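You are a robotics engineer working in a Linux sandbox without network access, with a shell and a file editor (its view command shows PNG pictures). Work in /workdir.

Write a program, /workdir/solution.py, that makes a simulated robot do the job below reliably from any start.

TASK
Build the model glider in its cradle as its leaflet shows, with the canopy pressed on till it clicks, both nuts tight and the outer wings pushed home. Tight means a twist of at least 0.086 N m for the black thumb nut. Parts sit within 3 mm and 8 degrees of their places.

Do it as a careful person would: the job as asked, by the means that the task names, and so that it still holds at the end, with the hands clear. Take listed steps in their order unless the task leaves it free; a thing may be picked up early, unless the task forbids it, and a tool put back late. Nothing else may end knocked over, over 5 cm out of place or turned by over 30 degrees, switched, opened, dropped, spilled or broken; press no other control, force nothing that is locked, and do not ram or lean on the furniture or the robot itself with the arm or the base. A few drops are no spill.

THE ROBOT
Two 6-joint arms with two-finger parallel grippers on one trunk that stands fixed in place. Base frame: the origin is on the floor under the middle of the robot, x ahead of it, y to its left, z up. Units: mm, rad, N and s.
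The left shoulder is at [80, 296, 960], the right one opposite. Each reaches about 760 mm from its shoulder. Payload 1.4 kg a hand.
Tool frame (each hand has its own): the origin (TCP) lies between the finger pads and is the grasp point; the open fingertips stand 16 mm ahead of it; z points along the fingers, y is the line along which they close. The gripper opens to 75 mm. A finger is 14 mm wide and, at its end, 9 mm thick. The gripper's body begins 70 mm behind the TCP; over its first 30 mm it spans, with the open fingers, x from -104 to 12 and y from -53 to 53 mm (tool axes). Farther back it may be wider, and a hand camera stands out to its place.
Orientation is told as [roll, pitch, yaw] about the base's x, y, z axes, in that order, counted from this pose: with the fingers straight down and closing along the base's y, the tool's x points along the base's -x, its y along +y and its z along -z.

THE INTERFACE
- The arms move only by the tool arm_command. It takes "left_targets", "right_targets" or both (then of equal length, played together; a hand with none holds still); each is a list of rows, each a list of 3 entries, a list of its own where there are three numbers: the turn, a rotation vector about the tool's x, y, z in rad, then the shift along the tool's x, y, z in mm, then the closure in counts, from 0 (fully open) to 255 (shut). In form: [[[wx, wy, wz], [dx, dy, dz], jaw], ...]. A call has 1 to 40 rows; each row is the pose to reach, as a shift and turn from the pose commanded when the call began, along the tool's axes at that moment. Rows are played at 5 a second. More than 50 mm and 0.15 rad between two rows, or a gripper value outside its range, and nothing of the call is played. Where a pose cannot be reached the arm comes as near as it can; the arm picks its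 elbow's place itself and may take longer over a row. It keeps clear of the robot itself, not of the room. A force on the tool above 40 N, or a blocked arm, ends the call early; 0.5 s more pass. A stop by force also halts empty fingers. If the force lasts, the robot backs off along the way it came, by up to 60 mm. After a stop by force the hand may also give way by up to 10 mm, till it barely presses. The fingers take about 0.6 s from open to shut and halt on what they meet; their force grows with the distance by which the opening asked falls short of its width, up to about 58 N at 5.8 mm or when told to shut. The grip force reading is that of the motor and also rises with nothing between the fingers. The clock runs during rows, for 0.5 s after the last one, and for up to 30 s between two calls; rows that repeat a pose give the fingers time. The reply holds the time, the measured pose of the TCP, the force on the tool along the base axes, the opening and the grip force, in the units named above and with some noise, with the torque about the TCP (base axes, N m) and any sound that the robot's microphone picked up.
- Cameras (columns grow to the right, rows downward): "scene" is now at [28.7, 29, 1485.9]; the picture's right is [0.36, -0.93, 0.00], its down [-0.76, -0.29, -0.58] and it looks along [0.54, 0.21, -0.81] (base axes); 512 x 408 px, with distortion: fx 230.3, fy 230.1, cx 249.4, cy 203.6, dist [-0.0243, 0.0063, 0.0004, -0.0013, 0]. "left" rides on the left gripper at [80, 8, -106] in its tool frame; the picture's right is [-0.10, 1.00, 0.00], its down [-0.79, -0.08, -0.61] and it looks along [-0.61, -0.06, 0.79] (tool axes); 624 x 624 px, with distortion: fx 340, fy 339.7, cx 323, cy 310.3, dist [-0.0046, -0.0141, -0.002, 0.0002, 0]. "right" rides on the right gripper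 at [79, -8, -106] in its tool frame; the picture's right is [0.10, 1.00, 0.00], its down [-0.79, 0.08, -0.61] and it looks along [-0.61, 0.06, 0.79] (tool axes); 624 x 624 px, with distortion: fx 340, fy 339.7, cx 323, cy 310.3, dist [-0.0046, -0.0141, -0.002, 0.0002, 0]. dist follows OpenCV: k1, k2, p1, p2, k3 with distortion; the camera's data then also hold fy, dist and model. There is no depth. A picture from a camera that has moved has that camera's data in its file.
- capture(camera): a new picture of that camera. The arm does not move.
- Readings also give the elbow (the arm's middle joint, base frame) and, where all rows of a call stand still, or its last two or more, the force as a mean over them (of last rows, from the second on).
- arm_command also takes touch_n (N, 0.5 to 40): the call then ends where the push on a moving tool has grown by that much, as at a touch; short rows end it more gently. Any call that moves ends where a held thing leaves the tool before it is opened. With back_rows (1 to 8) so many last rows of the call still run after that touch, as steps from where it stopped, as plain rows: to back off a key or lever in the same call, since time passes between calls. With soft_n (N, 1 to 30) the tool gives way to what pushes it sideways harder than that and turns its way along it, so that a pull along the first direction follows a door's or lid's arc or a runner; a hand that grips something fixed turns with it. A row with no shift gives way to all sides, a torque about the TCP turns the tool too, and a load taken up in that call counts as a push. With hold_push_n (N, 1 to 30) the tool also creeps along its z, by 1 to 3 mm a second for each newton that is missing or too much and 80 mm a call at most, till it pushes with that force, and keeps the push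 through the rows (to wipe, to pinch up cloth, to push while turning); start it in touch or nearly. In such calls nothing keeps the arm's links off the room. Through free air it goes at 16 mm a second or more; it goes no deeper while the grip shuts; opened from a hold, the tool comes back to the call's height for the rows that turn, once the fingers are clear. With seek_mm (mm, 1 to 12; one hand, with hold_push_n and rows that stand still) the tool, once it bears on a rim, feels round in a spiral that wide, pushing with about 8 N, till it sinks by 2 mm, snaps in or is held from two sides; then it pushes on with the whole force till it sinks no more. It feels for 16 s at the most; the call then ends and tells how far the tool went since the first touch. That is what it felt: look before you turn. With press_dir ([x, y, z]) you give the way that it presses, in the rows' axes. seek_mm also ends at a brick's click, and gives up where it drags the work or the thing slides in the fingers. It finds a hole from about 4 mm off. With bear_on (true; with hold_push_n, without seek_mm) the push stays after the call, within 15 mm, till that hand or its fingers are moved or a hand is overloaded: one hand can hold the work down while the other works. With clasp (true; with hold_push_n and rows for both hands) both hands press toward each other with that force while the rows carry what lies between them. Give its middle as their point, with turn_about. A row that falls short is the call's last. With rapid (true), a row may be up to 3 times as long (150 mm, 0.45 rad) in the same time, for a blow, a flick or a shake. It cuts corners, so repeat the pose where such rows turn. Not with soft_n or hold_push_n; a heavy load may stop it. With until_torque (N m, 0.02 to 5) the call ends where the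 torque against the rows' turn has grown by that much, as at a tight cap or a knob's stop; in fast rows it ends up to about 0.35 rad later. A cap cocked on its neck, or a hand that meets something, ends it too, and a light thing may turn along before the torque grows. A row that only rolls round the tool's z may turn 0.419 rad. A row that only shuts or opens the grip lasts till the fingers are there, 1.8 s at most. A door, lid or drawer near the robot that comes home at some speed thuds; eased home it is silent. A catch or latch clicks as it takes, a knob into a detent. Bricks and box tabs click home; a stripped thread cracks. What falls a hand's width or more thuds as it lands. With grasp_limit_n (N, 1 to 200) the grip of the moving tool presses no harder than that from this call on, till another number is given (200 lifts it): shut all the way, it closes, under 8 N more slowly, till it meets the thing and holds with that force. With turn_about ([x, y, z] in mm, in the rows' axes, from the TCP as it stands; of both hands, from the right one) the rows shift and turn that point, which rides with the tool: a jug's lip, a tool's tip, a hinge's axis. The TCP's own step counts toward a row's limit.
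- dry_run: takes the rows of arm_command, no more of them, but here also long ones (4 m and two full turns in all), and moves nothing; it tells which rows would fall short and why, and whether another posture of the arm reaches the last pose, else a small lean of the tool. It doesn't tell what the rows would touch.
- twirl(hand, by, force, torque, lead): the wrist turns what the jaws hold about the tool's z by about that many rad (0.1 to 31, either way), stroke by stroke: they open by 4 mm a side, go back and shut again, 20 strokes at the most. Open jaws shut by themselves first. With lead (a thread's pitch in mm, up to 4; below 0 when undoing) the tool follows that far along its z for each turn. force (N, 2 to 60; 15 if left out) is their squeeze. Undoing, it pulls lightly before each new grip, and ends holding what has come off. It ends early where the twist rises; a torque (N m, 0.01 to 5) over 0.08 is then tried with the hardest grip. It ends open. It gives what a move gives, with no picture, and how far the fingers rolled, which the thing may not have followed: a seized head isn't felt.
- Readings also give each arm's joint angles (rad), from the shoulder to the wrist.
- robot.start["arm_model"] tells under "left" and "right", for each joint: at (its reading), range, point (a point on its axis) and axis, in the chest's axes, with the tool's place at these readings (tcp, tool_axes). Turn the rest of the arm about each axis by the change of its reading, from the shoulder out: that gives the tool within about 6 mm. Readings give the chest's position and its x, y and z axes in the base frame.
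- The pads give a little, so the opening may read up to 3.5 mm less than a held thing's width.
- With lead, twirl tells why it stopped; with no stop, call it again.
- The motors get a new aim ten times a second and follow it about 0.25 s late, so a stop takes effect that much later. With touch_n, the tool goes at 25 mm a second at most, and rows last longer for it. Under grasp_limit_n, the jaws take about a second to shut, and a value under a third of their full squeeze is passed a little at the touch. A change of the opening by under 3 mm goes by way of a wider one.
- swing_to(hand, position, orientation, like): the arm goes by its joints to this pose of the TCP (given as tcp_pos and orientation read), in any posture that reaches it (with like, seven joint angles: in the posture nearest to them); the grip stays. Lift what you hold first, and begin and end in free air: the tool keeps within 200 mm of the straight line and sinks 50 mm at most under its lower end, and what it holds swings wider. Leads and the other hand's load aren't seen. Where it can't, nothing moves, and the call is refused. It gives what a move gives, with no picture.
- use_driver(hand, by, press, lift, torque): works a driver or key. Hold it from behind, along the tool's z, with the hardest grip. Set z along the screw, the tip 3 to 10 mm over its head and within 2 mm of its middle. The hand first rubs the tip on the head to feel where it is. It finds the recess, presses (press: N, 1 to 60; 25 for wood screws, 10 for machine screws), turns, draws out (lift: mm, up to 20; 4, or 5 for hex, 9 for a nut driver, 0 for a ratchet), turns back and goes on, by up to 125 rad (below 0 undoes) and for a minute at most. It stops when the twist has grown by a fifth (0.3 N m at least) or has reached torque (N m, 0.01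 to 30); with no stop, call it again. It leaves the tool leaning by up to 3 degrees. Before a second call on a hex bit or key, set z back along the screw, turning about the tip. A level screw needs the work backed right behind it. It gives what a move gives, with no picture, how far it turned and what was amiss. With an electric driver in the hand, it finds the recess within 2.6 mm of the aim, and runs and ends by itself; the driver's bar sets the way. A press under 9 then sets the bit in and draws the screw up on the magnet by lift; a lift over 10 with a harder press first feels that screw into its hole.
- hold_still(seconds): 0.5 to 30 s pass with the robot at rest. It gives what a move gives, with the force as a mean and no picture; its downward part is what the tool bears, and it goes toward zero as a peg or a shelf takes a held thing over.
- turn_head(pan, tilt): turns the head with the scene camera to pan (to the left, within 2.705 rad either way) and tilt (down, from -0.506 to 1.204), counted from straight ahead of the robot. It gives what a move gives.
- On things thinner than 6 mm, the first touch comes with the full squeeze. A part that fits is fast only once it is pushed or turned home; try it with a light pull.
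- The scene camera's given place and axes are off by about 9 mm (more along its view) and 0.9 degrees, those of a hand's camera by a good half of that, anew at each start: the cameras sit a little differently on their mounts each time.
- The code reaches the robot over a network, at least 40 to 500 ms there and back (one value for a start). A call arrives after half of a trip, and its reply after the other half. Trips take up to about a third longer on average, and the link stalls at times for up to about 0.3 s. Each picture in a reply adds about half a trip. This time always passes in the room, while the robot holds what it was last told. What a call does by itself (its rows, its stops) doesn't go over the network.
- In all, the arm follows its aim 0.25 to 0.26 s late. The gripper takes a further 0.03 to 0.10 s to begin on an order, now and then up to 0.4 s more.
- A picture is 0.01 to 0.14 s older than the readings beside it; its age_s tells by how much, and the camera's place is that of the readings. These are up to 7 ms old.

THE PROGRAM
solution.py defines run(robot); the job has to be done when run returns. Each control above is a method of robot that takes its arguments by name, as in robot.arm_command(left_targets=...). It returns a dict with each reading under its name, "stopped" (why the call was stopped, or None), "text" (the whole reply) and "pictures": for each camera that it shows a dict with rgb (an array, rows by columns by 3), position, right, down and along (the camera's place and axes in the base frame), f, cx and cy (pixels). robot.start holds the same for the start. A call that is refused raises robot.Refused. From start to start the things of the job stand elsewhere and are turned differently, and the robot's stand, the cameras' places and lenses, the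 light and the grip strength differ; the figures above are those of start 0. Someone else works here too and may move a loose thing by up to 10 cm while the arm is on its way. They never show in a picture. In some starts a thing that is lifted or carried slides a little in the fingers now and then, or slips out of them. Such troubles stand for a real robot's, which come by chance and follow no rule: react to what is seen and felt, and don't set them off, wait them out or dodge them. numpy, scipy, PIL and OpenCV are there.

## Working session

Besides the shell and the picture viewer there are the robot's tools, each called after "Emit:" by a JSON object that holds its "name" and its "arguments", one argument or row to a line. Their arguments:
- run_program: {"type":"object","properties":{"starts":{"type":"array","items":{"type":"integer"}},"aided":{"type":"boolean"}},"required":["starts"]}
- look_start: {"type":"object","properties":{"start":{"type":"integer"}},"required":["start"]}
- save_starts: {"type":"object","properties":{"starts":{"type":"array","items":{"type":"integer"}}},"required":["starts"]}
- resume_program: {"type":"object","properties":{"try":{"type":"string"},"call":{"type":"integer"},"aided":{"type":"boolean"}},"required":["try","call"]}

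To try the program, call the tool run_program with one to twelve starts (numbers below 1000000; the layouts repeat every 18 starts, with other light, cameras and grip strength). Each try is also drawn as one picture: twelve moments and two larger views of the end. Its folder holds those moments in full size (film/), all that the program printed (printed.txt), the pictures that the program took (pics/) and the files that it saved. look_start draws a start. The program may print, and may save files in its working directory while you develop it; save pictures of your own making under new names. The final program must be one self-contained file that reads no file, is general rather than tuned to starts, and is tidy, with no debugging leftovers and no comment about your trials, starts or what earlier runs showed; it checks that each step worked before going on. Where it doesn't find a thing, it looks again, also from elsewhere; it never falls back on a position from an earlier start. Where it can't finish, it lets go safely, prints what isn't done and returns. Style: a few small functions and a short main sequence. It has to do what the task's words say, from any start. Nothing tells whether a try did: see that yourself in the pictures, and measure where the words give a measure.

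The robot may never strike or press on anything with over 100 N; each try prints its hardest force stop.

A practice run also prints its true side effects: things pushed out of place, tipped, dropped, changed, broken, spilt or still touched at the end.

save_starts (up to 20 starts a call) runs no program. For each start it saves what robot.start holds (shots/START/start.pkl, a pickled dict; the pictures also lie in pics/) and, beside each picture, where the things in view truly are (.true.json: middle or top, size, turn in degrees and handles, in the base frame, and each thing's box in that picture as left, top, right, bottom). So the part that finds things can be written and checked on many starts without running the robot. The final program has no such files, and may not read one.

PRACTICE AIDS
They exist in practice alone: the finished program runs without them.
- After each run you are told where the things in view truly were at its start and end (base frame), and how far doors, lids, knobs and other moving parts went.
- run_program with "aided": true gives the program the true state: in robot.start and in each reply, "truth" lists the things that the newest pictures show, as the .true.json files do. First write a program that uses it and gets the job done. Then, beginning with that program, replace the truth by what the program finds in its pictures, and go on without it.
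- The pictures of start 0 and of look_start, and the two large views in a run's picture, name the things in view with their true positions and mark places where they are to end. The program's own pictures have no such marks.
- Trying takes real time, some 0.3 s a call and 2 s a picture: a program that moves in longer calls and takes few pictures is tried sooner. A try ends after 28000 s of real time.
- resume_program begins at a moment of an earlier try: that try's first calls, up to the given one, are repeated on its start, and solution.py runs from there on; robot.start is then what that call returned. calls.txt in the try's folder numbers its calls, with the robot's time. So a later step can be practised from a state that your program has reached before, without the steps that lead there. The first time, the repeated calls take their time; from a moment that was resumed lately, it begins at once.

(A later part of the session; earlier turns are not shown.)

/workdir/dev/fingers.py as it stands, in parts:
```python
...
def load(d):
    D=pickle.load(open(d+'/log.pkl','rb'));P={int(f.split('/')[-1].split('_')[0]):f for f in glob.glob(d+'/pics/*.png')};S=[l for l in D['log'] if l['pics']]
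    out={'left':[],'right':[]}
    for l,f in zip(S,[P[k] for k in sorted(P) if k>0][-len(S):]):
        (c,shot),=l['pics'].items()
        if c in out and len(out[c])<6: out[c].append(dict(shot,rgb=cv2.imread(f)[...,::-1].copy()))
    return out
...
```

Emit:
{"name": "run_program", "arguments": {
  "starts": [184,185,186,187,188,189,190,191,192,193,194,195],
  "aided": true
}}

```text
start 184: the program ran to its end; ended at 2083 s after 904 calls; force stops 0; side effects: none; picture: runs/034_start184/film.png
truly, at the start (base frame, mm): white fuselage middle [439.0, -266.0, 783.0], turned -92.0 degrees; brass nose weight middle [564.0, 231.0, 752.0], turned -52.0 degrees; yellow flight battery middle [383.0, 397.0, 752.0], turned 66.0 degrees; white wing centre middle [451.0, -117.0, 763.0], turned -99.0 degrees; orange tailplane middle [537.0, -130.0, 761.0], turned -99.0 degrees; grey motor pod middle [440.0, 160.0, 769.0], turned 23.0 degrees; blue fin middle [577.0, 93.0, 782.0], turned -82.0 degrees; red outer wing middle [345.0, -84.0, 763.0], turned -97.0 degrees; green outer wing middle [326.0, 223.0, 763.0], turned -101.0 degrees; blue canopy middle [568.0, 313.0, 751.0], turned 32.0 degrees; black thumb nut middle [346.0, 344.0, 745.0], turned 130.0 degrees; black thumb nut middle [472.0, -16.0, 745.0], turned 15.0 degrees; red wing's holder middle [346.0, -72.0, 749.0], turned -97.0 degrees; green wing's holder middle [324.0, 212.0, 749.0], turned -101.0 degrees; fuselage holder middle [446.0, -266.0, 756.0], turned -92.0 degrees; tailplane holder middle [495.0, -123.0, 749.0], turned -99.0 degrees
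truly, at the end (base frame, mm): white fuselage middle [468.0, 31.0, 797.0], turned -90.0 degrees; white wing centre middle [439.0, 31.0, 821.0], turned -91.0 degrees; orange tailplane middle [592.0, 31.0, 805.0], turned -91.0 degrees; grey motor pod middle [488.0, 30.0, 831.0], turned -90.0 degrees; blue fin middle [636.0, 30.0, 824.0], turned -90.0 degrees; red outer wing middle [436.0, -98.0, 829.0], turned -91.0 degrees; green outer wing middle [441.0, 160.0, 829.0], turned -91.0 degrees; blue canopy middle [359.0, 31.0, 811.0], turned -90.0 degrees; black thumb nut middle [585.0, 31.0, 813.0], turned 29.0 degrees; black thumb nut middle [429.0, 31.0, 831.0], turned 55.0 degrees; wing jig middle [389.0, 630.0, 763.0], turned -90.0 degrees; brass joiner tube middle [527.0, 630.0, 762.0], turned -90.0 degrees; green wing's holder middle [324.0, 212.0, 749.0], turned -101.0 degrees; spruce spar middle [550.0, 630.0, 761.0], turned -90.0 degrees; spruce spar middle [573.0, 630.0, 761.0], turned -90.0 degrees; fuselage holder middle [446.0, -266.0, 756.0], turned -92.0 degrees
904 END t=2542 cpu=263

start 185: the program ran to its end; ended at 1964 s after 914 calls; force stops 0; side effects: none; picture: runs/034_start185/film.png
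truly, at the start (base frame, mm): white fuselage middle [490.0, -227.0, 783.0], turned -96.0 degrees; brass nose weight middle [348.0, 143.0, 752.0], turned 5.0 degrees; yellow flight battery middle [425.0, 400.0, 752.0], turned 14.0 degrees; white wing centre middle [454.0, -93.0, 763.0], turned -56.0 degrees; orange tailplane middle [527.0, -45.0, 761.0], turned -56.0 degrees; grey motor pod middle [481.0, 202.0, 769.0], turned -57.0 degrees; blue fin middle [571.0, 156.0, 782.0], turned -92.0 degrees; red outer wing middle [301.0, -63.0, 763.0], turned -94.0 degrees; green outer wing middle [376.0, 262.0, 763.0], turned -87.0 degrees; blue canopy middle [558.0, 455.0, 751.0], turned 113.0 degrees; black thumb nut middle [590.0, 389.0, 745.0], turned 4.0 degrees; black thumb nut middle [513.0, 348.0, 745.0], turned -96.0 degrees; red wing's holder middle [302.0, -51.0, 749.0], turned -94.0 degrees; green wing's holder middle [377.0, 250.0, 749.0], turned -87.0 degrees; tailplane holder middle [492.0, -68.0, 749.0], turned -56.0 degrees; fuselage holder middle [497.0, -228.0, 756.0], turned -96.0 degrees
truly, at the end (base frame, mm): white fuselage middle [469.0, 80.0, 797.0], turned -90.0 degrees; white wing centre middle [441.0, 80.0, 821.0], turned -90.0 degrees; orange tailplane middle [593.0, 80.0, 805.0], turned -91.0 degrees; grey motor pod middle [490.0, 80.0, 831.0], turned -90.0 degrees; blue fin middle [638.0, 80.0, 824.0], turned -90.0 degrees; red outer wing middle [439.0, -50.0, 829.0], turned -91.0 degrees; green outer wing middle [441.0, 209.0, 829.0], turned -90.0 degrees; blue canopy middle [360.0, 80.0, 811.0], turned -90.0 degrees; black thumb nut middle [587.0, 80.0, 813.0], turned -33.0 degrees; black thumb nut middle [431.0, 80.0, 831.0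], turned 150.0 degrees; wing jig middle [389.0, 680.0, 763.0], turned -90.0 degrees; green wing's holder middle [377.0, 250.0, 749.0], turned -87.0 degrees; brass joiner tube middle [527.0, 680.0, 762.0], turned -90.0 degrees; spruce spar middle [550.0, 680.0, 761.0], turned -90.0 degrees
914 END t=2459 cpu=239

start 186: the program ran to its end; ended at 2030 s after 903 calls; force stops 0; side effects: none; picture: runs/034_start186/film.png
truly, at the start (base frame, mm): white fuselage middle [582.0, -177.0, 783.0], turned -91.0 degrees; brass nose weight middle [281.0, 402.0, 752.0], turned -111.0 degrees; yellow flight battery middle [413.0, 336.0, 752.0], turned 61.0 degrees; white wing centre middle [472.0, -1.0, 763.0], turned -111.0 degrees; orange tailplane middle [553.0, -33.0, 761.0], turned -111.0 degrees; grey motor pod middle [397.0, 186.0, 769.0], turned 86.0 degrees; blue fin middle [502.0, 211.0, 782.0], turned -102.0 degrees; red outer wing middle [314.0, -14.0, 763.0], turned -90.0 degrees; green outer wing middle [306.0, 240.0, 763.0], turned -84.0 degrees; blue canopy middle [600.0, 487.0, 751.0], turned 67.0 degrees; black thumb nut middle [359.0, 454.0, 745.0], turned 9.0 degrees; black thumb nut middle [473.0, 400.0, 745.0], turned -61.0 degrees; red wing's holder middle [314.0, -2.0, 749.0], turned -90.0 degrees; green wing's holder middle [307.0, 228.0, 749.0], turned -84.0 degrees; fin holder middle [501.0, 252.0, 750.0], turned -102.0 degrees; tailplane holder middle [514.0, -17.0, 749.0], turned -111.0 degrees
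truly, at the end (base frame, mm): white fuselage middle [468.0, 130.0, 797.0], turned -90.0 degrees; white wing centre middle [439.0, 131.0, 821.0], turned -90.0 degrees; orange tailplane middle [592.0, 130.0, 805.0], turned -91.0 degrees; grey motor pod middle [488.0, 130.0, 831.0], turned -90.0 degrees; blue fin middle [636.0, 130.0, 824.0], turned -90.0 degrees; red outer wing middle [438.0, 1.0, 829.0], turned -90.0 degrees; green outer wing middle [439.0, 260.0, 829.0], turned -90.0 degrees; blue canopy middle [359.0, 130.0, 811.0], turned -90.0 degrees; black thumb nut middle [429.0, 130.0, 831.0], turned -177.0 degrees; wing jig middle [389.0, 730.0, 763.0], turned -90.0 degrees; green wing's holder middle [308.0, 228.0, 749.0], turned -85.0 degrees; brass joiner tube middle [527.0, 730.0, 762.0], turned -90.0 degrees
903 END t=2537 cpu=274

start 187: the program ran to its end; ended at 2251 s after 1108 calls; force stops 0; side effects: none; picture: runs/034_start187/film.png
truly, at the start (base frame, mm): white fuselage middle [530.0, -273.0, 783.0], turned -88.0 degrees; brass nose weight middle [467.0, 200.0, 752.0], turned -144.0 degrees; yellow flight battery middle [565.0, 270.0, 752.0], turned -83.0 degrees; white wing centre middle [488.0, -71.0, 763.0], turned -86.0 degrees; orange tailplane middle [575.0, -64.0, 761.0], turned -86.0 degrees; grey motor pod middle [363.0, 54.0, 769.0], turned 100.0 degrees; blue fin middle [569.0, 123.0, 782.0], turned -64.0 degrees; red outer wing middle [383.0, -107.0, 763.0], turned -101.0 degrees; green outer wing middle [397.0, 214.0, 763.0], turned -97.0 degrees; blue canopy middle [492.0, 361.0, 751.0], turned -93.0 degrees; black thumb nut middle [644.0, 223.0, 745.0], turned -58.0 degrees; black thumb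 nut middle [654.0, 266.0, 745.0], turned -106.0 degrees; red wing's holder middle [386.0, -95.0, 749.0], turned -101.0 degrees; tailplane holder middle [533.0, -67.0, 749.0], turned -86.0 degrees; fuselage holder middle [537.0, -272.0, 756.0], turned -88.0 degrees; wing jig middle [439.0, 630.0, 763.0], turned -90.0 degrees
truly, at the end (base frame, mm): white fuselage middle [518.0, 31.0, 797.0], turned -90.0 degrees; white wing centre middle [489.0, 31.0, 821.0], turned -90.0 degrees; orange tailplane middle [642.0, 31.0, 805.0], turned -90.0 degrees; grey motor pod middle [538.0, 30.0, 831.0], turned -90.0 degrees; blue fin middle [686.0, 31.0, 824.0], turned -90.0 degrees; red outer wing middle [489.0, -98.0, 829.0], turned -90.0 degrees; green outer wing middle [487.0, 160.0, 829.0], turned -90.0 degrees; blue canopy middle [409.0, 31.0, 811.0], turned -90.0 degrees; black thumb nut middle [635.0, 31.0, 813.0], turned -82.0 degrees; black thumb nut middle [479.0, 31.0, 831.0], turned 163.0 degrees; wing jig middle [439.0, 630.0, 763.0], turned -90.0 degrees
1108 END t=2761 cpu=281

start 188: the program ran to its end; ended at 2107 s after 1020 calls; force stops 0; side effects: none; picture: runs/034_start188/film.png
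truly, at the start (base frame, mm): white fuselage middle [602.0, -283.0, 783.0], turned -88.0 degrees; brass nose weight middle [516.0, 85.0, 752.0], turned -114.0 degrees; yellow flight battery middle [338.0, 64.0, 752.0], turned 100.0 degrees; white wing centre middle [480.0, -95.0, 763.0], turned -76.0 degrees; orange tailplane middle [564.0, -74.0, 761.0], turned -76.0 degrees; grey motor pod middle [639.0, 360.0, 769.0], turned -106.0 degrees; blue fin middle [495.0, 177.0, 782.0], turned -86.0 degrees; red outer wing middle [377.0, -146.0, 763.0], turned -92.0 degrees; green outer wing middle [367.0, 182.0, 763.0], turned -79.0 degrees; blue canopy middle [421.0, 355.0, 751.0], turned -53.0 degrees; black thumb nut middle [566.0, 371.0, 745.0], turned -112.0 degrees; black thumb nut middle [563.0, 138.0, 745.0], turned -69.0 degrees; wing jig middle [439.0, 630.0, 763.0], turned -90.0 degrees; green wing's holder middle [370.0, 170.0, 749.0], turned -79.0 degrees; brass joiner tube middle [577.0, 630.0, 762.0], turned -90.0 degrees; red wing's holder middle [377.0, -134.0, 749.0], turned -92.0 degrees
truly, at the end (base frame, mm): white fuselage middle [519.0, 30.0, 797.0], turned -90.0 degrees; white wing centre middle [490.0, 30.0, 821.0], turned -91.0 degrees; orange tailplane middle [644.0, 30.0, 805.0], turned -90.0 degrees; grey motor pod middle [539.0, 30.0, 831.0], turned -90.0 degrees; blue fin middle [687.0, 30.0, 825.0], turned -90.0 degrees; red outer wing middle [487.0, -99.0, 829.0], turned -91.0 degrees; green outer wing middle [493.0, 159.0, 829.0], turned -91.0 degrees; blue canopy middle [410.0, 30.0, 811.0], turned -90.0 degrees; black thumb nut middle [636.0, 30.0, 813.0], turned -173.0 degrees; black thumb nut middle [480.0, 30.0, 831.0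], turned -95.0 degrees; wing jig middle [439.0, 630.0, 763.0], turned -90.0 degrees
1020 END t=2523 cpu=223

start 189: the program ran to its end; ended at 2331 s after 863 calls; force stops 0; side effects: none; picture: runs/034_start189/film.png
truly, at the start (base frame, mm): white fuselage middle [433.0, -316.0, 783.0], turned -90.0 degrees; brass nose weight middle [403.0, 164.0, 752.0], turned 33.0 degrees; yellow flight battery middle [501.0, 342.0, 752.0], turned 93.0 degrees; white wing centre middle [468.0, -125.0, 763.0], turned -123.0 degrees; orange tailplane middle [541.0, -173.0, 761.0], turned -123.0 degrees; grey motor pod middle [471.0, 113.0, 769.0], turned -136.0 degrees; blue fin middle [571.0, 53.0, 782.0], turned -96.0 degrees; red outer wing middle [329.0, -185.0, 763.0], turned -104.0 degrees; green outer wing middle [330.0, 137.0, 763.0], turned -90.0 degrees; blue canopy middle [381.0, 315.0, 751.0], turned 13.0 degrees; black thumb nut middle [399.0, 224.0, 745.0], turned 129.0 degrees; black thumb nut middle [439.0, 210.0, 745.0], turned -55.0 degrees; green wing's holder middle [330.0, 125.0, 749.0], turned -90.0 degrees; red wing's holder middle [332.0, -173.0, 749.0], turned -104.0 degrees; fin holder middle [567.0, 94.0, 750.0], turned -96.0 degrees; tailplane holder middle [506.0, -150.0, 749.0], turned -123.0 degrees
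truly, at the end (base frame, mm): white fuselage middle [469.0, -20.0, 797.0], turned -90.0 degrees; white wing centre middle [441.0, -21.0, 821.0], turned -89.0 degrees; orange tailplane middle [594.0, -20.0, 805.0], turned -89.0 degrees; grey motor pod middle [489.0, -20.0, 831.0], turned -90.0 degrees; blue fin middle [638.0, -20.0, 824.0], turned -90.0 degrees; red outer wing middle [443.0, -150.0, 829.0], turned -89.0 degrees; green outer wing middle [439.0, 109.0, 829.0], turned -89.0 degrees; blue canopy middle [360.0, -20.0, 811.0], turned -90.0 degrees; black thumb nut middle [587.0, -20.0, 813.0], turned 134.0 degrees; black thumb nut middle [431.0, -20.0, 831.0], turned -175.0 degrees; wing jig middle [389.0, 580.0, 763.0], turned -90.0 degrees; brass joiner tube middle [527.0, 580.0, 762.0], turned -90.0 degrees; fuselage holder middle [440.0, -316.0, 756.0], turned -90.0 degrees; spruce spar middle [550.0, 580.0, 761.0], turned -90.0 degrees; spruce spar middle [573.0, 580.0, 761.0], turned -90.0 degrees; stick holder middle [575.0, 580.0, 751.0], turned -90.0 degrees
863 END t=2690 cpu=246

start 190: the program ran to its end; ended at 1917 s after 875 calls; force stops 0; side effects: none; picture: runs/034_start190/film.png
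truly, at the start (base frame, mm): white fuselage middle [563.0, -136.0, 783.0], turned -90.0 degrees; brass nose weight middle [350.0, 182.0, 752.0], turned -104.0 degrees; yellow flight battery middle [490.0, 267.0, 752.0], turned 39.0 degrees; white wing centre middle [433.0, 0.0, 763.0], turned -73.0 degrees; orange tailplane middle [516.0, 25.0, 761.0], turned -73.0 degrees; grey motor pod middle [434.0, 190.0, 769.0], turned 109.0 degrees; blue fin middle [559.0, 215.0, 782.0], turned -90.0 degrees; red outer wing middle [318.0, 13.0, 763.0], turned -82.0 degrees; green outer wing middle [358.0, 332.0, 763.0], turned -123.0 degrees; blue canopy middle [597.0, 490.0, 751.0], turned 101.0 degrees; black thumb nut middle [515.0, 428.0, 745.0], turned 10.0 degrees; black thumb nut middle [544.0, 364.0, 745.0], turned 65.0 degrees; red wing's holder middle [317.0, 25.0, 749.0], turned -82.0 degrees; green wing's holder middle [351.0, 322.0, 749.0], turned -123.0 degrees; tailplane holder middle [476.0, 13.0, 749.0], turned -73.0 degrees; fin holder middle [550.0, 255.0, 750.0], turned -90.0 degrees
truly, at the end (base frame, mm): white fuselage middle [469.0, 130.0, 797.0], turned -90.0 degrees; white wing centre middle [441.0, 130.0, 821.0], turned -90.0 degrees; orange tailplane middle [594.0, 130.0, 805.0], turned -91.0 degrees; grey motor pod middle [489.0, 130.0, 831.0], turned -90.0 degrees; blue fin middle [638.0, 130.0, 824.0], turned -90.0 degrees; red outer wing middle [440.0, 1.0, 829.0], turned -91.0 degrees; green outer wing middle [442.0, 259.0, 829.0], turned -90.0 degrees; blue canopy middle [360.0, 130.0, 811.0], turned -90.0 degrees; black thumb nut middle [431.0, 130.0, 831.0], turned -108.0 degrees; black thumb nut middle [587.0, 130.0, 813.0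], turned 22.0 degrees; green wing's holder middle [351.0, 322.0, 749.0], turned -124.0 degrees; wing jig middle [389.0, 730.0, 763.0], turned -90.0 degrees; brass joiner tube middle [527.0, 730.0, 762.0], turned -90.0 degrees
875 END t=2500 cpu=285

start 191: the program ran to its end; ended at 3190 s after 1310 calls; force stops 0; side effects: none; picture: runs/034_start191/film.png
truly, at the start (base frame, mm): white fuselage middle [454.0, -323.0, 783.0], turned -88.0 degrees; brass nose weight middle [265.0, 281.0, 752.0], turned 110.0 degrees; yellow flight battery middle [394.0, 262.0, 752.0], turned -137.0 degrees; white wing centre middle [453.0, -125.0, 763.0], turned -115.0 degrees; orange tailplane middle [532.0, -162.0, 761.0], turned -115.0 degrees; grey motor pod middle [426.0, 87.0, 769.0], turned -52.0 degrees; blue fin middle [584.0, 58.0, 782.0], turned -80.0 degrees; red outer wing middle [309.0, -164.0, 763.0], turned -92.0 degrees; green outer wing middle [332.0, 129.0, 763.0], turned -88.0 degrees; blue canopy middle [466.0, 193.0, 751.0], turned -107.0 degrees; black thumb nut middle [449.0, 276.0, 745.0], turned -68.0 degrees; black thumb nut middle [499.0, 256.0, 745.0], turned -125.0 degrees; red wing's holder middle [309.0, -152.0, 749.0], turned -92.0 degrees; green wing's holder middle [332.0, 117.0, 749.0], turned -88.0 degrees; fuselage holder middle [460.0, -322.0, 756.0], turned -88.0 degrees; tailplane holder middle [494.0, -144.0, 749.0], turned -115.0 degrees
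truly, at the end (base frame, mm): white fuselage middle [468.0, -20.0, 797.0], turned -90.0 degrees; white wing centre middle [440.0, -21.0, 821.0], turned -90.0 degrees; orange tailplane middle [592.0, -20.0, 805.0], turned -92.0 degrees; grey motor pod middle [488.0, -20.0, 831.0], turned -90.0 degrees; blue fin middle [637.0, -20.0, 824.0], turned -90.0 degrees; red outer wing middle [440.0, -150.0, 829.0], turned -90.0 degrees; green outer wing middle [439.0, 108.0, 829.0], turned -90.0 degrees; blue canopy middle [360.0, -20.0, 811.0], turned -90.0 degrees; black thumb nut middle [586.0, -20.0, 813.0], turned -167.0 degrees; black thumb nut middle [430.0, -20.0, 831.0], turned 136.0 degrees; wing jig middle [389.0, 580.0, 763.0], turned -90.0 degrees; brass joiner tube middle [527.0, 580.0, 762.0], turned -90.0 degrees; spruce spar middle [550.0, 580.0, 761.0], turned -90.0 degrees; fuselage holder middle [460.0, -322.0, 756.0], turned -88.0 degrees; spruce spar middle [573.0, 580.0, 761.0], turned -90.0 degrees; stick holder middle [575.0, 580.0, 751.0], turned -90.0 degrees
1310 END t=3432 cpu=347

start 192: the program ran to its end; ended at 2349 s after 1062 calls; force stops 0; side effects: none; picture: runs/034_start192/film.png
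truly, at the start (base frame, mm): white fuselage middle [622.0, -354.0, 783.0], turned -88.0 degrees; brass nose weight middle [522.0, 228.0, 752.0], turned 11.0 degrees; yellow flight battery middle [358.0, 183.0, 752.0], turned -174.0 degrees; white wing centre middle [492.0, -166.0, 763.0], turned -102.0 degrees; orange tailplane middle [577.0, -184.0, 761.0], turned -102.0 degrees; grey motor pod middle [523.0, 96.0, 769.0], turned 123.0 degrees; blue fin middle [632.0, 28.0, 782.0], turned -88.0 degrees; red outer wing middle [385.0, -252.0, 763.0], turned -94.0 degrees; green outer wing middle [404.0, 50.0, 763.0], turned -93.0 degrees; blue canopy middle [440.0, 225.0, 751.0], turned 16.0 degrees; black thumb nut middle [531.0, 170.0, 745.0], turned 13.0 degrees; black thumb nut middle [587.0, 223.0, 745.0], turned -62.0 degrees; red wing's holder middle [385.0, -240.0, 749.0], turned -94.0 degrees; wing jig middle [439.0, 530.0, 763.0], turned -90.0 degrees; tailplane holder middle [536.0, -176.0, 749.0], turned -102.0 degrees; green wing's holder middle [403.0, 38.0, 749.0], turned -93.0 degrees
truly, at the end (base frame, mm): white fuselage middle [519.0, -70.0, 797.0], turned -90.0 degrees; white wing centre middle [491.0, -70.0, 821.0], turned -90.0 degrees; orange tailplane middle [644.0, -69.0, 805.0], turned -91.0 degrees; grey motor pod middle [540.0, -69.0, 831.0], turned -90.0 degrees; blue fin middle [688.0, -69.0, 824.0], turned -90.0 degrees; red outer wing middle [492.0, -199.0, 829.0], turned -90.0 degrees; green outer wing middle [492.0, 60.0, 829.0], turned -90.0 degrees; blue canopy middle [410.0, -70.0, 811.0], turned -91.0 degrees; black thumb nut middle [481.0, -70.0, 831.0], turned -148.0 degrees; wing jig middle [439.0, 530.0, 763.0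], turned -90.0 degrees; red wing's holder middle [385.0, -240.0, 749.0], turned -94.0 degrees; brass joiner tube middle [577.0, 530.0, 762.0], turned -90.0 degrees
1062 END t=2709 cpu=229

start 193: the program ran to its end; ended at 2264 s after 1012 calls; force stops 0; side effects: none; picture: runs/034_start193/film.png
truly, at the start (base frame, mm): white fuselage middle [421.0, -330.0, 783.0], turned -91.0 degrees; brass nose weight middle [527.0, 124.0, 752.0], turned -156.0 degrees; yellow flight battery middle [394.0, 190.0, 752.0], turned 180.0 degrees; white wing centre middle [481.0, -203.0, 763.0], turned -59.0 degrees; orange tailplane middle [556.0, -159.0, 761.0], turned -59.0 degrees; grey motor pod middle [442.0, 31.0, 769.0], turned -84.0 degrees; blue fin middle [601.0, 52.0, 782.0], turned -86.0 degrees; red outer wing middle [326.0, -142.0, 763.0], turned -119.0 degrees; green outer wing middle [320.0, 160.0, 763.0], turned -94.0 degrees; blue canopy middle [301.0, 312.0, 751.0], turned -171.0 degrees; black thumb nut middle [522.0, 286.0, 745.0], turned -92.0 degrees; black thumb nut middle [606.0, 216.0, 745.0], turned -121.0 degrees; red wing's holder middle [332.0, -132.0, 749.0], turned -119.0 degrees; wing jig middle [389.0, 580.0, 763.0], turned -90.0 degrees; fuselage holder middle [428.0, -330.0, 756.0], turned -91.0 degrees; tailplane holder middle [520.0, -180.0, 749.0], turned -59.0 degrees
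truly, at the end (base frame, mm): white fuselage middle [469.0, -19.0, 797.0], turned -90.0 degrees; white wing centre middle [441.0, -19.0, 821.0], turned -90.0 degrees; orange tailplane middle [593.0, -19.0, 805.0], turned -90.0 degrees; grey motor pod middle [490.0, -20.0, 831.0], turned -90.0 degrees; blue fin middle [638.0, -19.0, 825.0], turned -90.0 degrees; red outer wing middle [440.0, -148.0, 829.0], turned -91.0 degrees; green outer wing middle [442.0, 110.0, 829.0], turned -90.0 degrees; blue canopy middle [360.0, -19.0, 811.0], turned -91.0 degrees; black thumb nut middle [431.0, -19.0, 831.0], turned -169.0 degrees; black thumb nut middle [587.0, -19.0, 813.0], turned -180.0 degrees; wing jig middle [389.0, 580.0, 763.0], turned -90.0 degrees; fuselage holder middle [428.0, -330.0, 756.0], turned -91.0 degrees; brass joiner tube middle [527.0, 580.0, 762.0], turned -90.0 degrees; spruce spar middle [550.0, 580.0, 761.0], turned -90.0 degrees; spruce spar middle [573.0, 580.0, 761.0], turned -90.0 degrees; stick holder middle [575.0, 580.0, 751.0], turned -90.0 degrees
1012 END t=2696 cpu=280

start 194: the program ran to its end; ended at 1975 s after 792 calls; force stops 0; side effects: none; picture: runs/034_start194/film.png
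truly, at the start (base frame, mm): white fuselage middle [434.0, -367.0, 783.0], turned -85.0 degrees; brass nose weight middle [412.0, -18.0, 752.0], turned 35.0 degrees; yellow flight battery middle [278.0, 230.0, 752.0], turned 5.0 degrees; white wing centre middle [380.0, -193.0, 763.0], turned -105.0 degrees; orange tailplane middle [464.0, -216.0, 761.0], turned -105.0 degrees; grey motor pod middle [410.0, 271.0, 769.0], turned 176.0 degrees; blue fin middle [496.0, 39.0, 782.0], turned -84.0 degrees; red outer wing middle [257.0, -231.0, 763.0], turned -86.0 degrees; green outer wing middle [263.0, 89.0, 763.0], turned -81.0 degrees; blue canopy middle [359.0, 57.0, 751.0], turned -16.0 degrees; black thumb nut middle [357.0, 161.0, 745.0], turned -164.0 degrees; black thumb nut middle [546.0, 84.0, 745.0], turned 158.0 degrees; red wing's holder middle [257.0, -219.0, 749.0], turned -86.0 degrees; wing jig middle [339.0, 530.0, 763.0], turned -90.0 degrees; tailplane holder middle [423.0, -205.0, 749.0], turned -105.0 degrees; fuselage holder middle [440.0, -367.0, 756.0], turned -85.0 degrees
truly, at the end (base frame, mm): white fuselage middle [419.0, -70.0, 797.0], turned -90.0 degrees; white wing centre middle [391.0, -69.0, 821.0], turned -90.0 degrees; orange tailplane middle [544.0, -70.0, 805.0], turned -90.0 degrees; grey motor pod middle [439.0, -69.0, 831.0], turned -90.0 degrees; blue fin middle [587.0, -70.0, 824.0], turned -90.0 degrees; red outer wing middle [389.0, -199.0, 829.0], turned -91.0 degrees; green outer wing middle [392.0, 60.0, 829.0], turned -90.0 degrees; blue canopy middle [310.0, -70.0, 811.0], turned -90.0 degrees; black thumb nut middle [380.0, -70.0, 831.0], turned 50.0 degrees; black thumb nut middle [536.0, -70.0, 813.0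], turned 143.0 degrees; wing jig middle [339.0, 530.0, 763.0], turned -90.0 degrees; brass joiner tube middle [477.0, 530.0, 762.0], turned -90.0 degrees; fuselage holder middle [440.0, -367.0, 756.0], turned -85.0 degrees; spruce spar middle [500.0, 530.0, 761.0], turned -90.0 degrees; spruce spar middle [523.0, 530.0, 761.0], turned -90.0 degrees; stick holder middle [525.0, 530.0, 751.0], turned -90.0 degrees
792 END t=2462 cpu=242

start 195: the program ran to its end; ended at 2183 s after 985 calls; force stops 0; side effects: none; picture: runs/034_start195/film.png
truly, at the start (base frame, mm): white fuselage middle [488.0, -317.0, 783.0], turned -96.0 degrees; brass nose weight middle [357.0, 287.0, 752.0], turned 175.0 degrees; yellow flight battery middle [228.0, 343.0, 752.0], turned 153.0 degrees; white wing centre middle [424.0, -180.0, 763.0], turned -87.0 degrees; orange tailplane middle [511.0, -175.0, 761.0], turned -87.0 degrees; grey motor pod middle [389.0, 120.0, 769.0], turned 17.0 degrees; blue fin middle [499.0, 78.0, 782.0], turned -90.0 degrees; red outer wing middle [301.0, -167.0, 763.0], turned -76.0 degrees; green outer wing middle [287.0, 113.0, 763.0], turned -101.0 degrees; blue canopy middle [465.0, 265.0, 751.0], turned 118.0 degrees; black thumb nut middle [381.0, 235.0, 745.0], turned 129.0 degrees; black thumb nut middle [558.0, 64.0, 745.0], turned 149.0 degrees; red wing's holder middle [298.0, -155.0, 749.0], turned -76.0 degrees; green wing's holder middle [285.0, 102.0, 749.0], turned -101.0 degrees; fin holder middle [490.0, 118.0, 750.0], turned -90.0 degrees; tailplane holder middle [469.0, -178.0, 749.0], turned -87.0 degrees
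truly, at the end (base frame, mm): white fuselage middle [419.0, -20.0, 797.0], turned -90.0 degrees; white wing centre middle [391.0, -20.0, 821.0], turned -89.0 degrees; orange tailplane middle [544.0, -20.0, 805.0], turned -89.0 degrees; grey motor pod middle [439.0, -19.0, 831.0], turned -90.0 degrees; blue fin middle [587.0, -20.0, 824.0], turned -90.0 degrees; red outer wing middle [392.0, -149.0, 829.0], turned -90.0 degrees; green outer wing middle [389.0, 109.0, 829.0], turned -89.0 degrees; blue canopy middle [310.0, -20.0, 811.0], turned -90.0 degrees; black thumb nut middle [537.0, -20.0, 813.0], turned 179.0 degrees; black thumb nut middle [381.0, -20.0, 831.0], turned 107.0 degrees; wing jig middle [339.0, 580.0, 763.0], turned -90.0 degrees; brass joiner tube middle [477.0, 580.0, 762.0], turned -90.0 degrees; spruce spar middle [500.0, 580.0, 761.0], turned -90.0 degrees; spruce spar middle [523.0, 580.0, 761.0], turned -90.0 degrees; stick holder middle [525.0, 580.0, 751.0], turned -90.0 degrees; balsa leading edge middle [546.0, 580.0, 763.0], turned -90.0 degrees
985 END t=2734 cpu=282
```

```bash
cd /workdir; export OMP_NUM_THREADS=1; python3 dev/wend.py 034 | cut -c1-220; python3 dev/events.py 034 | cut -c1-260 | head -40; grep -E "TROUBLE|STOPPED|Traceback|DIVERGED|ASTRAY" runs/034_start*/notes.txt | cut -c10-170 | head -60; cat dev/wend.py
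```

```text
034_184 0,0 y-1 | 2,129 y-1 | -3,-129 y-1 | est ['-0.1'] -0.3 0.1
034_185 1,0 y0 | 1,129 y0 | -1,-130 y-1 | est ['-0.2'] -0.1 -0.3
034_186 0,1 y0 | 0,130 y0 | -1,-129 y0 | est ['0.1'] 0.0 0.3
034_187 0,0 y0 | -2,129 y0 | 0,-129 y0 | est ['0.4'] -0.3 -0.3
034_188 0,0 y-1 | 3,129 y-1 | -3,-129 y-1 | est ['-0.5'] 0.5 0.3
034_189 1,-1 y1 | -1,129 y1 | 3,-130 y1 | est ['0.5'] 0.3 -0.1
034_190 1,0 y0 | 2,129 y0 | 0,-129 y-1 | est ['-0.1'] 0.1 -0.5
034_191 1,-1 y0 | 0,128 y0 | 1,-130 y0 | est ['0.0'] -0.2 -0.7
034_192 1,0 y0 | 2,130 y0 | 2,-129 y0 | est ['-0.1'] 0.6 -0.6
034_193 1,0 y0 | 2,129 y0 | 0,-129 y-1 | est ['-0.0'] 0.4 -0.2
034_194 1,1 y0 | 2,130 y0 | -1,-129 y-1 | est ['-0.6'] 0.4 -0.4
034_195 1,0 y1 | -1,129 y1 | 2,-129 y0 | est ['0.3'] -0.2 -0.2
034_start188 1020 439 DROP white wing centre from [479  40 852] -> (489,30,821 y-91 t0)
034_start194 792 111 MOVED yellow flight battery [296 205 752] -> (320,170,752 y5 t0)
start184/notes.txt:361 TROUBLE wing centre there is no room to take the wing centre that way !!
start185/notes.txt:52 TROUBLE canopy the canopy lies elsewhere !!
start185/notes.txt:54 TROUBLE canopy the canopy lies elsewhere !!
start185/notes.txt:860 PECK red wing [-1.9 -0.5 -4.1] st 0 left 17.3 ASTRAY !!
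start185/notes.txt:876 PECK red wing [-1.0 -0.4 -2.7] st 0 left 20.1 ASTRAY !!
start186/notes.txt:86 TROUBLE pod the pod lies elsewhere !!
start186/notes.txt:841 PECK green wing [-0.7 -0.2 2.1] st 0 left -7.0 ASTRAY !!
start187/notes.txt:1054 PECK red wing [-1.6 -0.5 -3.9] st 0 left 19.6 ASTRAY !!
start187/notes.txt:1070 PECK red wing [-1.9 -0.7 -5.5] st 0 left 20.9 ASTRAY !!
start188/notes.txt:273 TROUBLE wing centre there is no room to take the wing centre that way !!
start188/notes.txt:276 TROUBLE wing centre there is no room to take the wing centre that way !!
start188/notes.txt:279 TROUBLE wing centre there is no room to take the wing centre that way !!
start188/notes.txt:282 TROUBLE wing centre there is no room to take the wing centre that way !!
start188/notes.txt:285 TROUBLE wing centre there is no room to take the wing centre that way !!
start188/notes.txt:288 TROUBLE wing centre there is no room to take the wing centre that way !!
start188/notes.txt:439 TROUBLE wing nut the left arm was stopped: stopped in row 17 (left hand): the held thing left the tool; the commanded pose is now the meas
start190/notes.txt:191 TROUBLE weight the weight lies elsewhere !!
start190/notes.txt:193 TROUBLE weight the weight lies elsewhere !!
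start190/notes.txt:699 TROUBLE pod the pod lies elsewhere !!
start191/notes.txt:777 PECK fin [8.2 -3.9 -0.0] st 0 left 2.0 ASTRAY !!
start191/notes.txt:782 TROUBLE fin the fuselage does not show in its place !!
start191/notes.txt:858 PECK fin [9.5 -3.7 -0.0] st 0 left 6.3 ASTRAY !!
start191/notes.txt:885 PECK fin [7.6 -2.6 -0.0] st 0 left 0.8 ASTRAY !!
start191/notes.txt:952 TROUBLE fin the fin does not go in !!
start191/notes.txt:996 TROUBLE fin the fin's holder does not show in its place !!
start191/notes.txt:998 DIVERGED [-2 -23 -85 -14 3 2] !!
start191/notes.txt:1061 PECK fin [-5.6 8.0 0.0] st 0 left 7.5 ASTRAY !!
start191/notes.txt:1099 TROUBLE fin neither arm can bring the fin to its seat !!
start191/notes.txt:1167 PECK fin [7.7 -2.2 -0.0] st 1 left -0.1 ASTRAY !!
start192/notes.txt:327 PECK canopy [7.8 -2.5 -0.0] st 6 left 14.3 ASTRAY !!
start192/notes.txt:952 PECK green wing [-1.6 0.5 -3.6] st 0 left 19.6 ASTRAY !!
start192/notes.txt:970 PECK green wing [3.0 0.3 -2.7] st 0 left 18.5 ASTRAY !!
start194/notes.txt:111 TROUBLE battery the battery lies elsewhere !!
start195/notes.txt:105 TROUBLE wing nut the wing nut lies elsewhere !!
start195/notes.txt:150 TROUBLE battery the battery lies elsewhere !!
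start195/notes.txt:354 TROUBLE wing nut the wing nut lies elsewhere !!
start195/notes.txt:801 PECK green wing [-1.2 -0.6 4.4] st 0 left 11.7 ASTRAY !!
start195/notes.txt:844 TROUBLE green wing the green wing has slid in the fingers !!
start195/notes.txt:876 TROUBLE green wing the green wing has slid in the fingers !!
"""wend.py RUNS: true end offsets of centre and wings"""
import glob,pickle,numpy as np,re,sys
for d in sorted(x for r in sys.argv[1:] for x in glob.glob('/workdir/runs/%s_start*'%r)):
    N=open(d+'/notes.txt').read()
    if 'STATE red wing' not in N: continue
    D=pickle.load(open(d+'/log.pkl','rb'));T={}
    for e in D['log']:
        for t in e['rep'].get('truth') or []: T[t['name']]=t
    if not T: continue
    f=np.array(T['white fuselage']['centre']);o=[]
    for n in ('white wing centre','green outer wing','red outer wing'):
        t=T[n];o.append('%d,%d y%.0f'%(*(np.array(t['centre'])-f+(29,0,0))[:2],t['yaw']+90))
    s=[re.findall(r'SEATED\? %s \S+ \[(.*?)\]'%n,N)[-1].split() for n in ('green wing','red wing')]
    print(d[14:].replace('_start','_'),' | '.join(o),'| est',re.findall(r'HEADING wing centre (\S+)',N)[-1:],*[x[5] for x in s])
```

```bash
cd /workdir; export OMP_NUM_THREADS=1; python3 - <<'E'
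import pickle,glob
for d in sorted(glob.glob('runs/034_start*')):
    D=pickle.load(open(d+'/log.pkl','rb'));T={}
    for e in D['log']:
        for t in e['rep'].get('truth') or []:
            if 'nut' in t['name']:
                k='tail' if t['centre'][2]<825 else 'wing'
                T[k]=t['centre']
            elif any(w in t['name'] for w in('weight','battery','fuselage')) and 'holder' not in t['name']: T[t['name'].split()[-1]]=t['centre']
    f=T['fuselage'];print(d[-3:],{k:(int(v[0]-f[0]),int(v[1]-f[1]),int(v[2])) for k,v in T.items() if k!='fuselage'})
E
sed -n '/^26[89] /,/^29[5-9] /p' runs/034_start188/notes.txt | cut -c1-150 | head -40; sed -n '/^43[0-9] /,/^45[0-9] /p' runs/034_start188/notes.txt | cut -c1-190 | head -30
```

```text
184 {'weight': (-125, 0, 798), 'battery': (-93, 0, 798), 'tail': (117, 0, 813), 'wing': (-39, 0, 831)}
185 {'weight': (-127, 0, 798), 'battery': (-93, 0, 798), 'tail': (118, 0, 813), 'wing': (-38, 0, 831)}
186 {'weight': (-125, 0, 798), 'battery': (-93, 0, 798), 'tail': (117, 0, 813), 'wing': (-39, 0, 831)}
187 {'weight': (-127, 0, 798), 'battery': (-93, 0, 798), 'tail': (117, 0, 813), 'wing': (-39, 0, 831)}
188 {'weight': (-126, 0, 798), 'battery': (-92, 1, 798), 'tail': (117, 0, 813), 'wing': (-39, 0, 831)}
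189 {'weight': (-127, 0, 798), 'battery': (-93, 0, 798), 'tail': (118, 0, 813), 'wing': (-38, 0, 831)}
190 {'weight': (-127, 0, 798), 'battery': (-93, 0, 798), 'tail': (118, 0, 813), 'wing': (-38, 0, 831)}
191 {'weight': (-127, 0, 798), 'battery': (-93, -1, 798), 'tail': (118, 0, 813), 'wing': (-38, 0, 831)}
192 {'weight': (-126, 1, 798), 'battery': (-92, 1, 798), 'tail': (118, 0, 813), 'wing': (-38, 0, 831)}
193 {'weight': (-126, -1, 798), 'battery': (-93, -1, 798), 'tail': (118, 0, 813), 'wing': (-38, 0, 831)}
194 {'weight': (-127, 0, 798), 'battery': (-93, 0, 798), 'tail': (117, 0, 813), 'wing': (-39, 0, 831)}
195 {'weight': (-127, 1, 798), 'battery': (-92, 1, 798), 'tail': (118, 0, 813), 'wing': (-38, 0, 831)}
269 FIT cradle q0.57 at [452.7 18.3 739.6] [-0.2 0.1 -0.1] moved [0.9 -1.7 -0.5] [-0.2 0.1 -0.1]
269 FIT fuselage q0.47 at [457.3 18.4 769.3] [-0.4 0.1 -0.1] moved [-0.1 0.1 -0.0] [-0.2 -0.0 0.1]
269 FIT fuselage q0.51 at [457.5 17.6 769.5] [-3.4 0.1 -0.4] moved [0.2 0.5 0.1] [-3.2 -0.0 -0.2]
269 FIT fuselage q0.31 at [458.4 18.6 777.0] [-3.7 -6.2 0.0] moved [-0.8 2.2 7.1] [-3.5 -3.4 0.0]
269 FIT fuselage q0.36 at [456.8 18.7 776.9] [-1.8 -4.4 -0.3] moved [0.5 1.0 -1.1] [-1.5 1.2 -0.2]
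269 FIT fuselage q0.35 at [454.9 18.7 778.8] [-7.1 -4.1 -0.4] moved [1.4 3.6 -7.5] [-6.9 5.0 -0.8]
269 FIT tailplane q0.82 at [640.2 18.4 801.0] [-0.1 -0.1 3.0] moved [0.1 0.0 -0.0] [-0.0 0.0 0.1]
269 TWIST 0.82 [1 0 0 0 -0 3] !!
270 FIT cradle q0.63 at [451.9 17.4 740.1] [-0.5 0.0 -0.1] moved [0.1 -2.4 0.1] [-0.5 0.0 -0.1]
270 FIT fuselage q0.65 at [456.5 17.6 769.9] [-0.7 0.0 -0.2] moved [-0.0 0.0 -0.1] [-0.2 -0.0 -0.0]
270 FIT fuselage q0.69 at [457.1 16.9 769.3] [-0.5 -0.1 0.2] moved [0.5 -0.3 -0.5] [-0.1 -0.2 0.4]
270 FIT fuselage q0.65 at [456.9 17.2 770.3] [-0.7 0.2 0.1] moved [2.0 -0.2 -6.4] [-0.3 3.0 0.2]
270 FIT fuselage q0.23 at [456.3 17.7 776.4] [-1.1 -5.3 -0.1] moved [0.3 0.3 -1.5] [-0.6 0.4 -0.0]
270 FIT fuselage q0.30 at [456.1 17.3 785.8] [-1.0 -13.3 -0.4] moved [-2.2 -0.5 7.6] [-0.5 -4.1 -0.3]
270 FIT tailplane q0.81 at [638.7 17.7 801.4] [-0.3 -0.0 1.8] moved [-0.1 0.2 0.0] [0.4 -0.0 2.0]
270 SEATED? tailplane 1.00 [-0.1 0.2 0.0 0.4 -0.0 2.0] !!
270 STATE tailplane t=1038 cpu=141
270 PLAN wing centre left 3.7 [0 46 14 -23 -23 -87]  !!
273 FIT wing centre q0.86 at [475.9 -106.3 758.7] [-0.3 0.2 13.9] moved [1.4 -1.2 0.7] [-0.3 0.1 -0.6]
273 TROUBLE wing centre there is no room to take the wing centre that way !!
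273 PLAN wing centre right 3.8 [0 -46 14 23 -23 87]  !!
276 FIT wing centre q0.84 at [475.0 -102.6 756.8] [0.2 0.1 14.4] moved [-0.9 3.7 -1.2] [0.2 0.1 0.5]
276 TROUBLE wing centre there is no room to take the wing centre that way !!
276 PLAN wing centre left 3.8 [0 46 14 -23 -23 -87]  !!
279 FIT wing centre q0.87 at [476.0 -105.9 758.7] [-0.2 0.2 14.0] moved [1.0 -3.3 0.7] [-0.3 0.1 -0.4]
279 TROUBLE wing centre there is no room to take the wing centre that way !!
279 PLAN wing centre right 3.8 [0 -46 14 23 -23 87]  !!
282 FIT wing centre q0.84 at [474.9 -103.4 757.3] [0.3 0.1 14.3] moved [-1.1 2.4 -0.7] [0.3 0.2 0.3]
282 TROUBLE wing centre there is no room to take the wing centre that way !!
282 PLAN wing centre left 3.7 [0 46 14 -23 -23 -87]  !!
285 FIT wing centre q0.87 at [476.2 -105.7 759.0] [-0.3 0.2 13.9] moved [1.4 -2.2 1.0] [-0.3 0.2 -0.4]
285 TROUBLE wing centre there is no room to take the wing centre that way !!
285 PLAN wing centre right 3.8 [0 -46 14 23 -23 87]  !!
288 FIT wing centre q0.85 at [474.9 -103.6 756.8] [0.3 0.1 14.4] moved [-1.4 2.1 -1.2] [0.2 0.1 0.5]
288 TROUBLE wing centre there is no room to take the wing centre that way !!
288 PLAN wing centre left 3.7 [0 46 14 -23 -23 -87]  !!
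291 FIT wing centre q0.84 at [475.1 -105.0 757.4] [-0.1 0.2 13.9] moved [0.3 -1.4 -0.6] [-0.1 0.2 -0.5]
293 poise l z790.6 err [-1.4 -1.7 1.4] rot [0.3 -0.0 0.1] lag [-0.0 2.7 -6.7] F [0 0 1] T [0.01 -0.01 0.07] dj [6 8 11 -13 -7 -5] w74.9
294 poise l z787.1 err [-1.2 -0.4 -2.1] rot [-0.0 0.1 0.1] lag [0.7 2.6 -4.2] F [3 -2 -1] T [0.04 -0.02 -0.01] dj [6 8 1 -2 -5 -7] w74.9
295 FIT wing centre q0.97 at [475.8 -105.8 758.7] [0.0 0.0 14.2] moved [0.7 -0.8 0.7] [0.0 0.0 0.3]
430 shut l z849.0 err [-0.5 -0.0 -1.7] rot [0.1 0.0 0.0] lag [0.4 2.0 -0.5] F [-0 -0 0] T [0.01 0.02 0.04] dj [3 8 -13 12 3 -0] w16.1
431 turned 0.37 0 l z849.4 err [1.6 1.6 -1.2] rot [0.9 -0.4 0.1] lag [-1.7 -1.5 1.2] F [-2 1 -1] T [0.06 -0.15 0.02] dj [1 -6 8 -2 -17 -0] w16.1
434 shut l z850.4 err [0.2 0.4 -0.2] rot [-0.2 -0.1 -0.2] lag [-0.3 -0.4 -1.2] F [1 -0 1] T [0.05 0.03 -0.03] dj [-2 6 -7 5 3 6] w16.5
435 turned 0.36 0 l z850.8 err [1.4 1.8 0.2] rot [0.2 -0.5 0.5] lag [-1.5 -1.7 -0.0] F [5 -2 2] T [0.03 0.15 -0.02] dj [-2 10 -19 17 -8 -6] w16.5
438 shut l z851.0 err [-1.1 -0.6 0.3] rot [-0.3 0.3 -0.2] lag [1.0 0.6 -1.8] F [-0 1 0] T [-0.03 -0.02 0.05] dj [-0 4 0 -3 8 4] w15.6
439   >> arm_command stopped in row 17 (left hand): the held thing left the tool; the commanded pose is now the measured one | stopped in row 17 (left hand): the held thing left the tool; th
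439 TROUBLE wing nut the left arm was stopped: stopped in row 17 (left hand): the held thing left the tool; the commanded pose is now the measured one !!
440 open l z854.6  lag [-0.1 0.1 -0.3] F [0 1 1] T [0.00 0.01 -0.03] dj [0 -1 2 -2 -0 -0] w11.2
441 lift l z861.7 err [-0.3 0.8 -0.9] rot [0.2 0.3 0.1] lag [0.5 -0.8 3.0] F [2 -2 -1] T [-0.02 0.01 0.02] dj [-1 -8 3 -4 -1 -1] w11.2
442 lift l z886.8 err [0.1 0.6 2.2] rot [-0.1 -0.1 0.1] lag [0.1 -1.3 3.2] F [-0 -1 -1] T [-0.01 -0.03 0.00] dj [-2 -4 -5 3 -1 -2] w11.2
445 FIT cradle q0.61 at [452.2 20.4 740.0] [0.0 0.3 -0.5] moved [0.5 -0.1 -0.3] [0.0 0.3 -0.5]
445 FIT fuselage q0.64 at [456.8 20.8 769.9] [0.4 0.2 -0.5] moved [-0.2 0.2 0.1] [0.4 -0.0 0.0]
445 FIT wing nut q0.98 at [476.0 19.9 824.9] [-0.4 -0.3 149.6] moved [-0.1 0.3 -4.7] [-0.2 -0.2 0.0]
447 poise l z849.9 err [0.0 -0.2 -0.5] rot [-0.5 -0.0 0.4] lag [-0.8 0.7 -3.6] F [-0 -0 1] T [0.02 -0.02 -0.04] dj [-2 11 -6 7 5 -7] w28.0
447 stroke left 24 [-3.1 -2.1 22.9 -0.8 2.7 0.1] slack 0.0 !!
450 shut l z848.2 err [0.3 0.1 -0.2] rot [0.1 -0.1 0.2] lag [-1.0 -0.7 -2.6] F [-1 2 -0] T [0.02 -0.02 -0.01] dj [-3 7 -2 1 2 -0] w16.5
```

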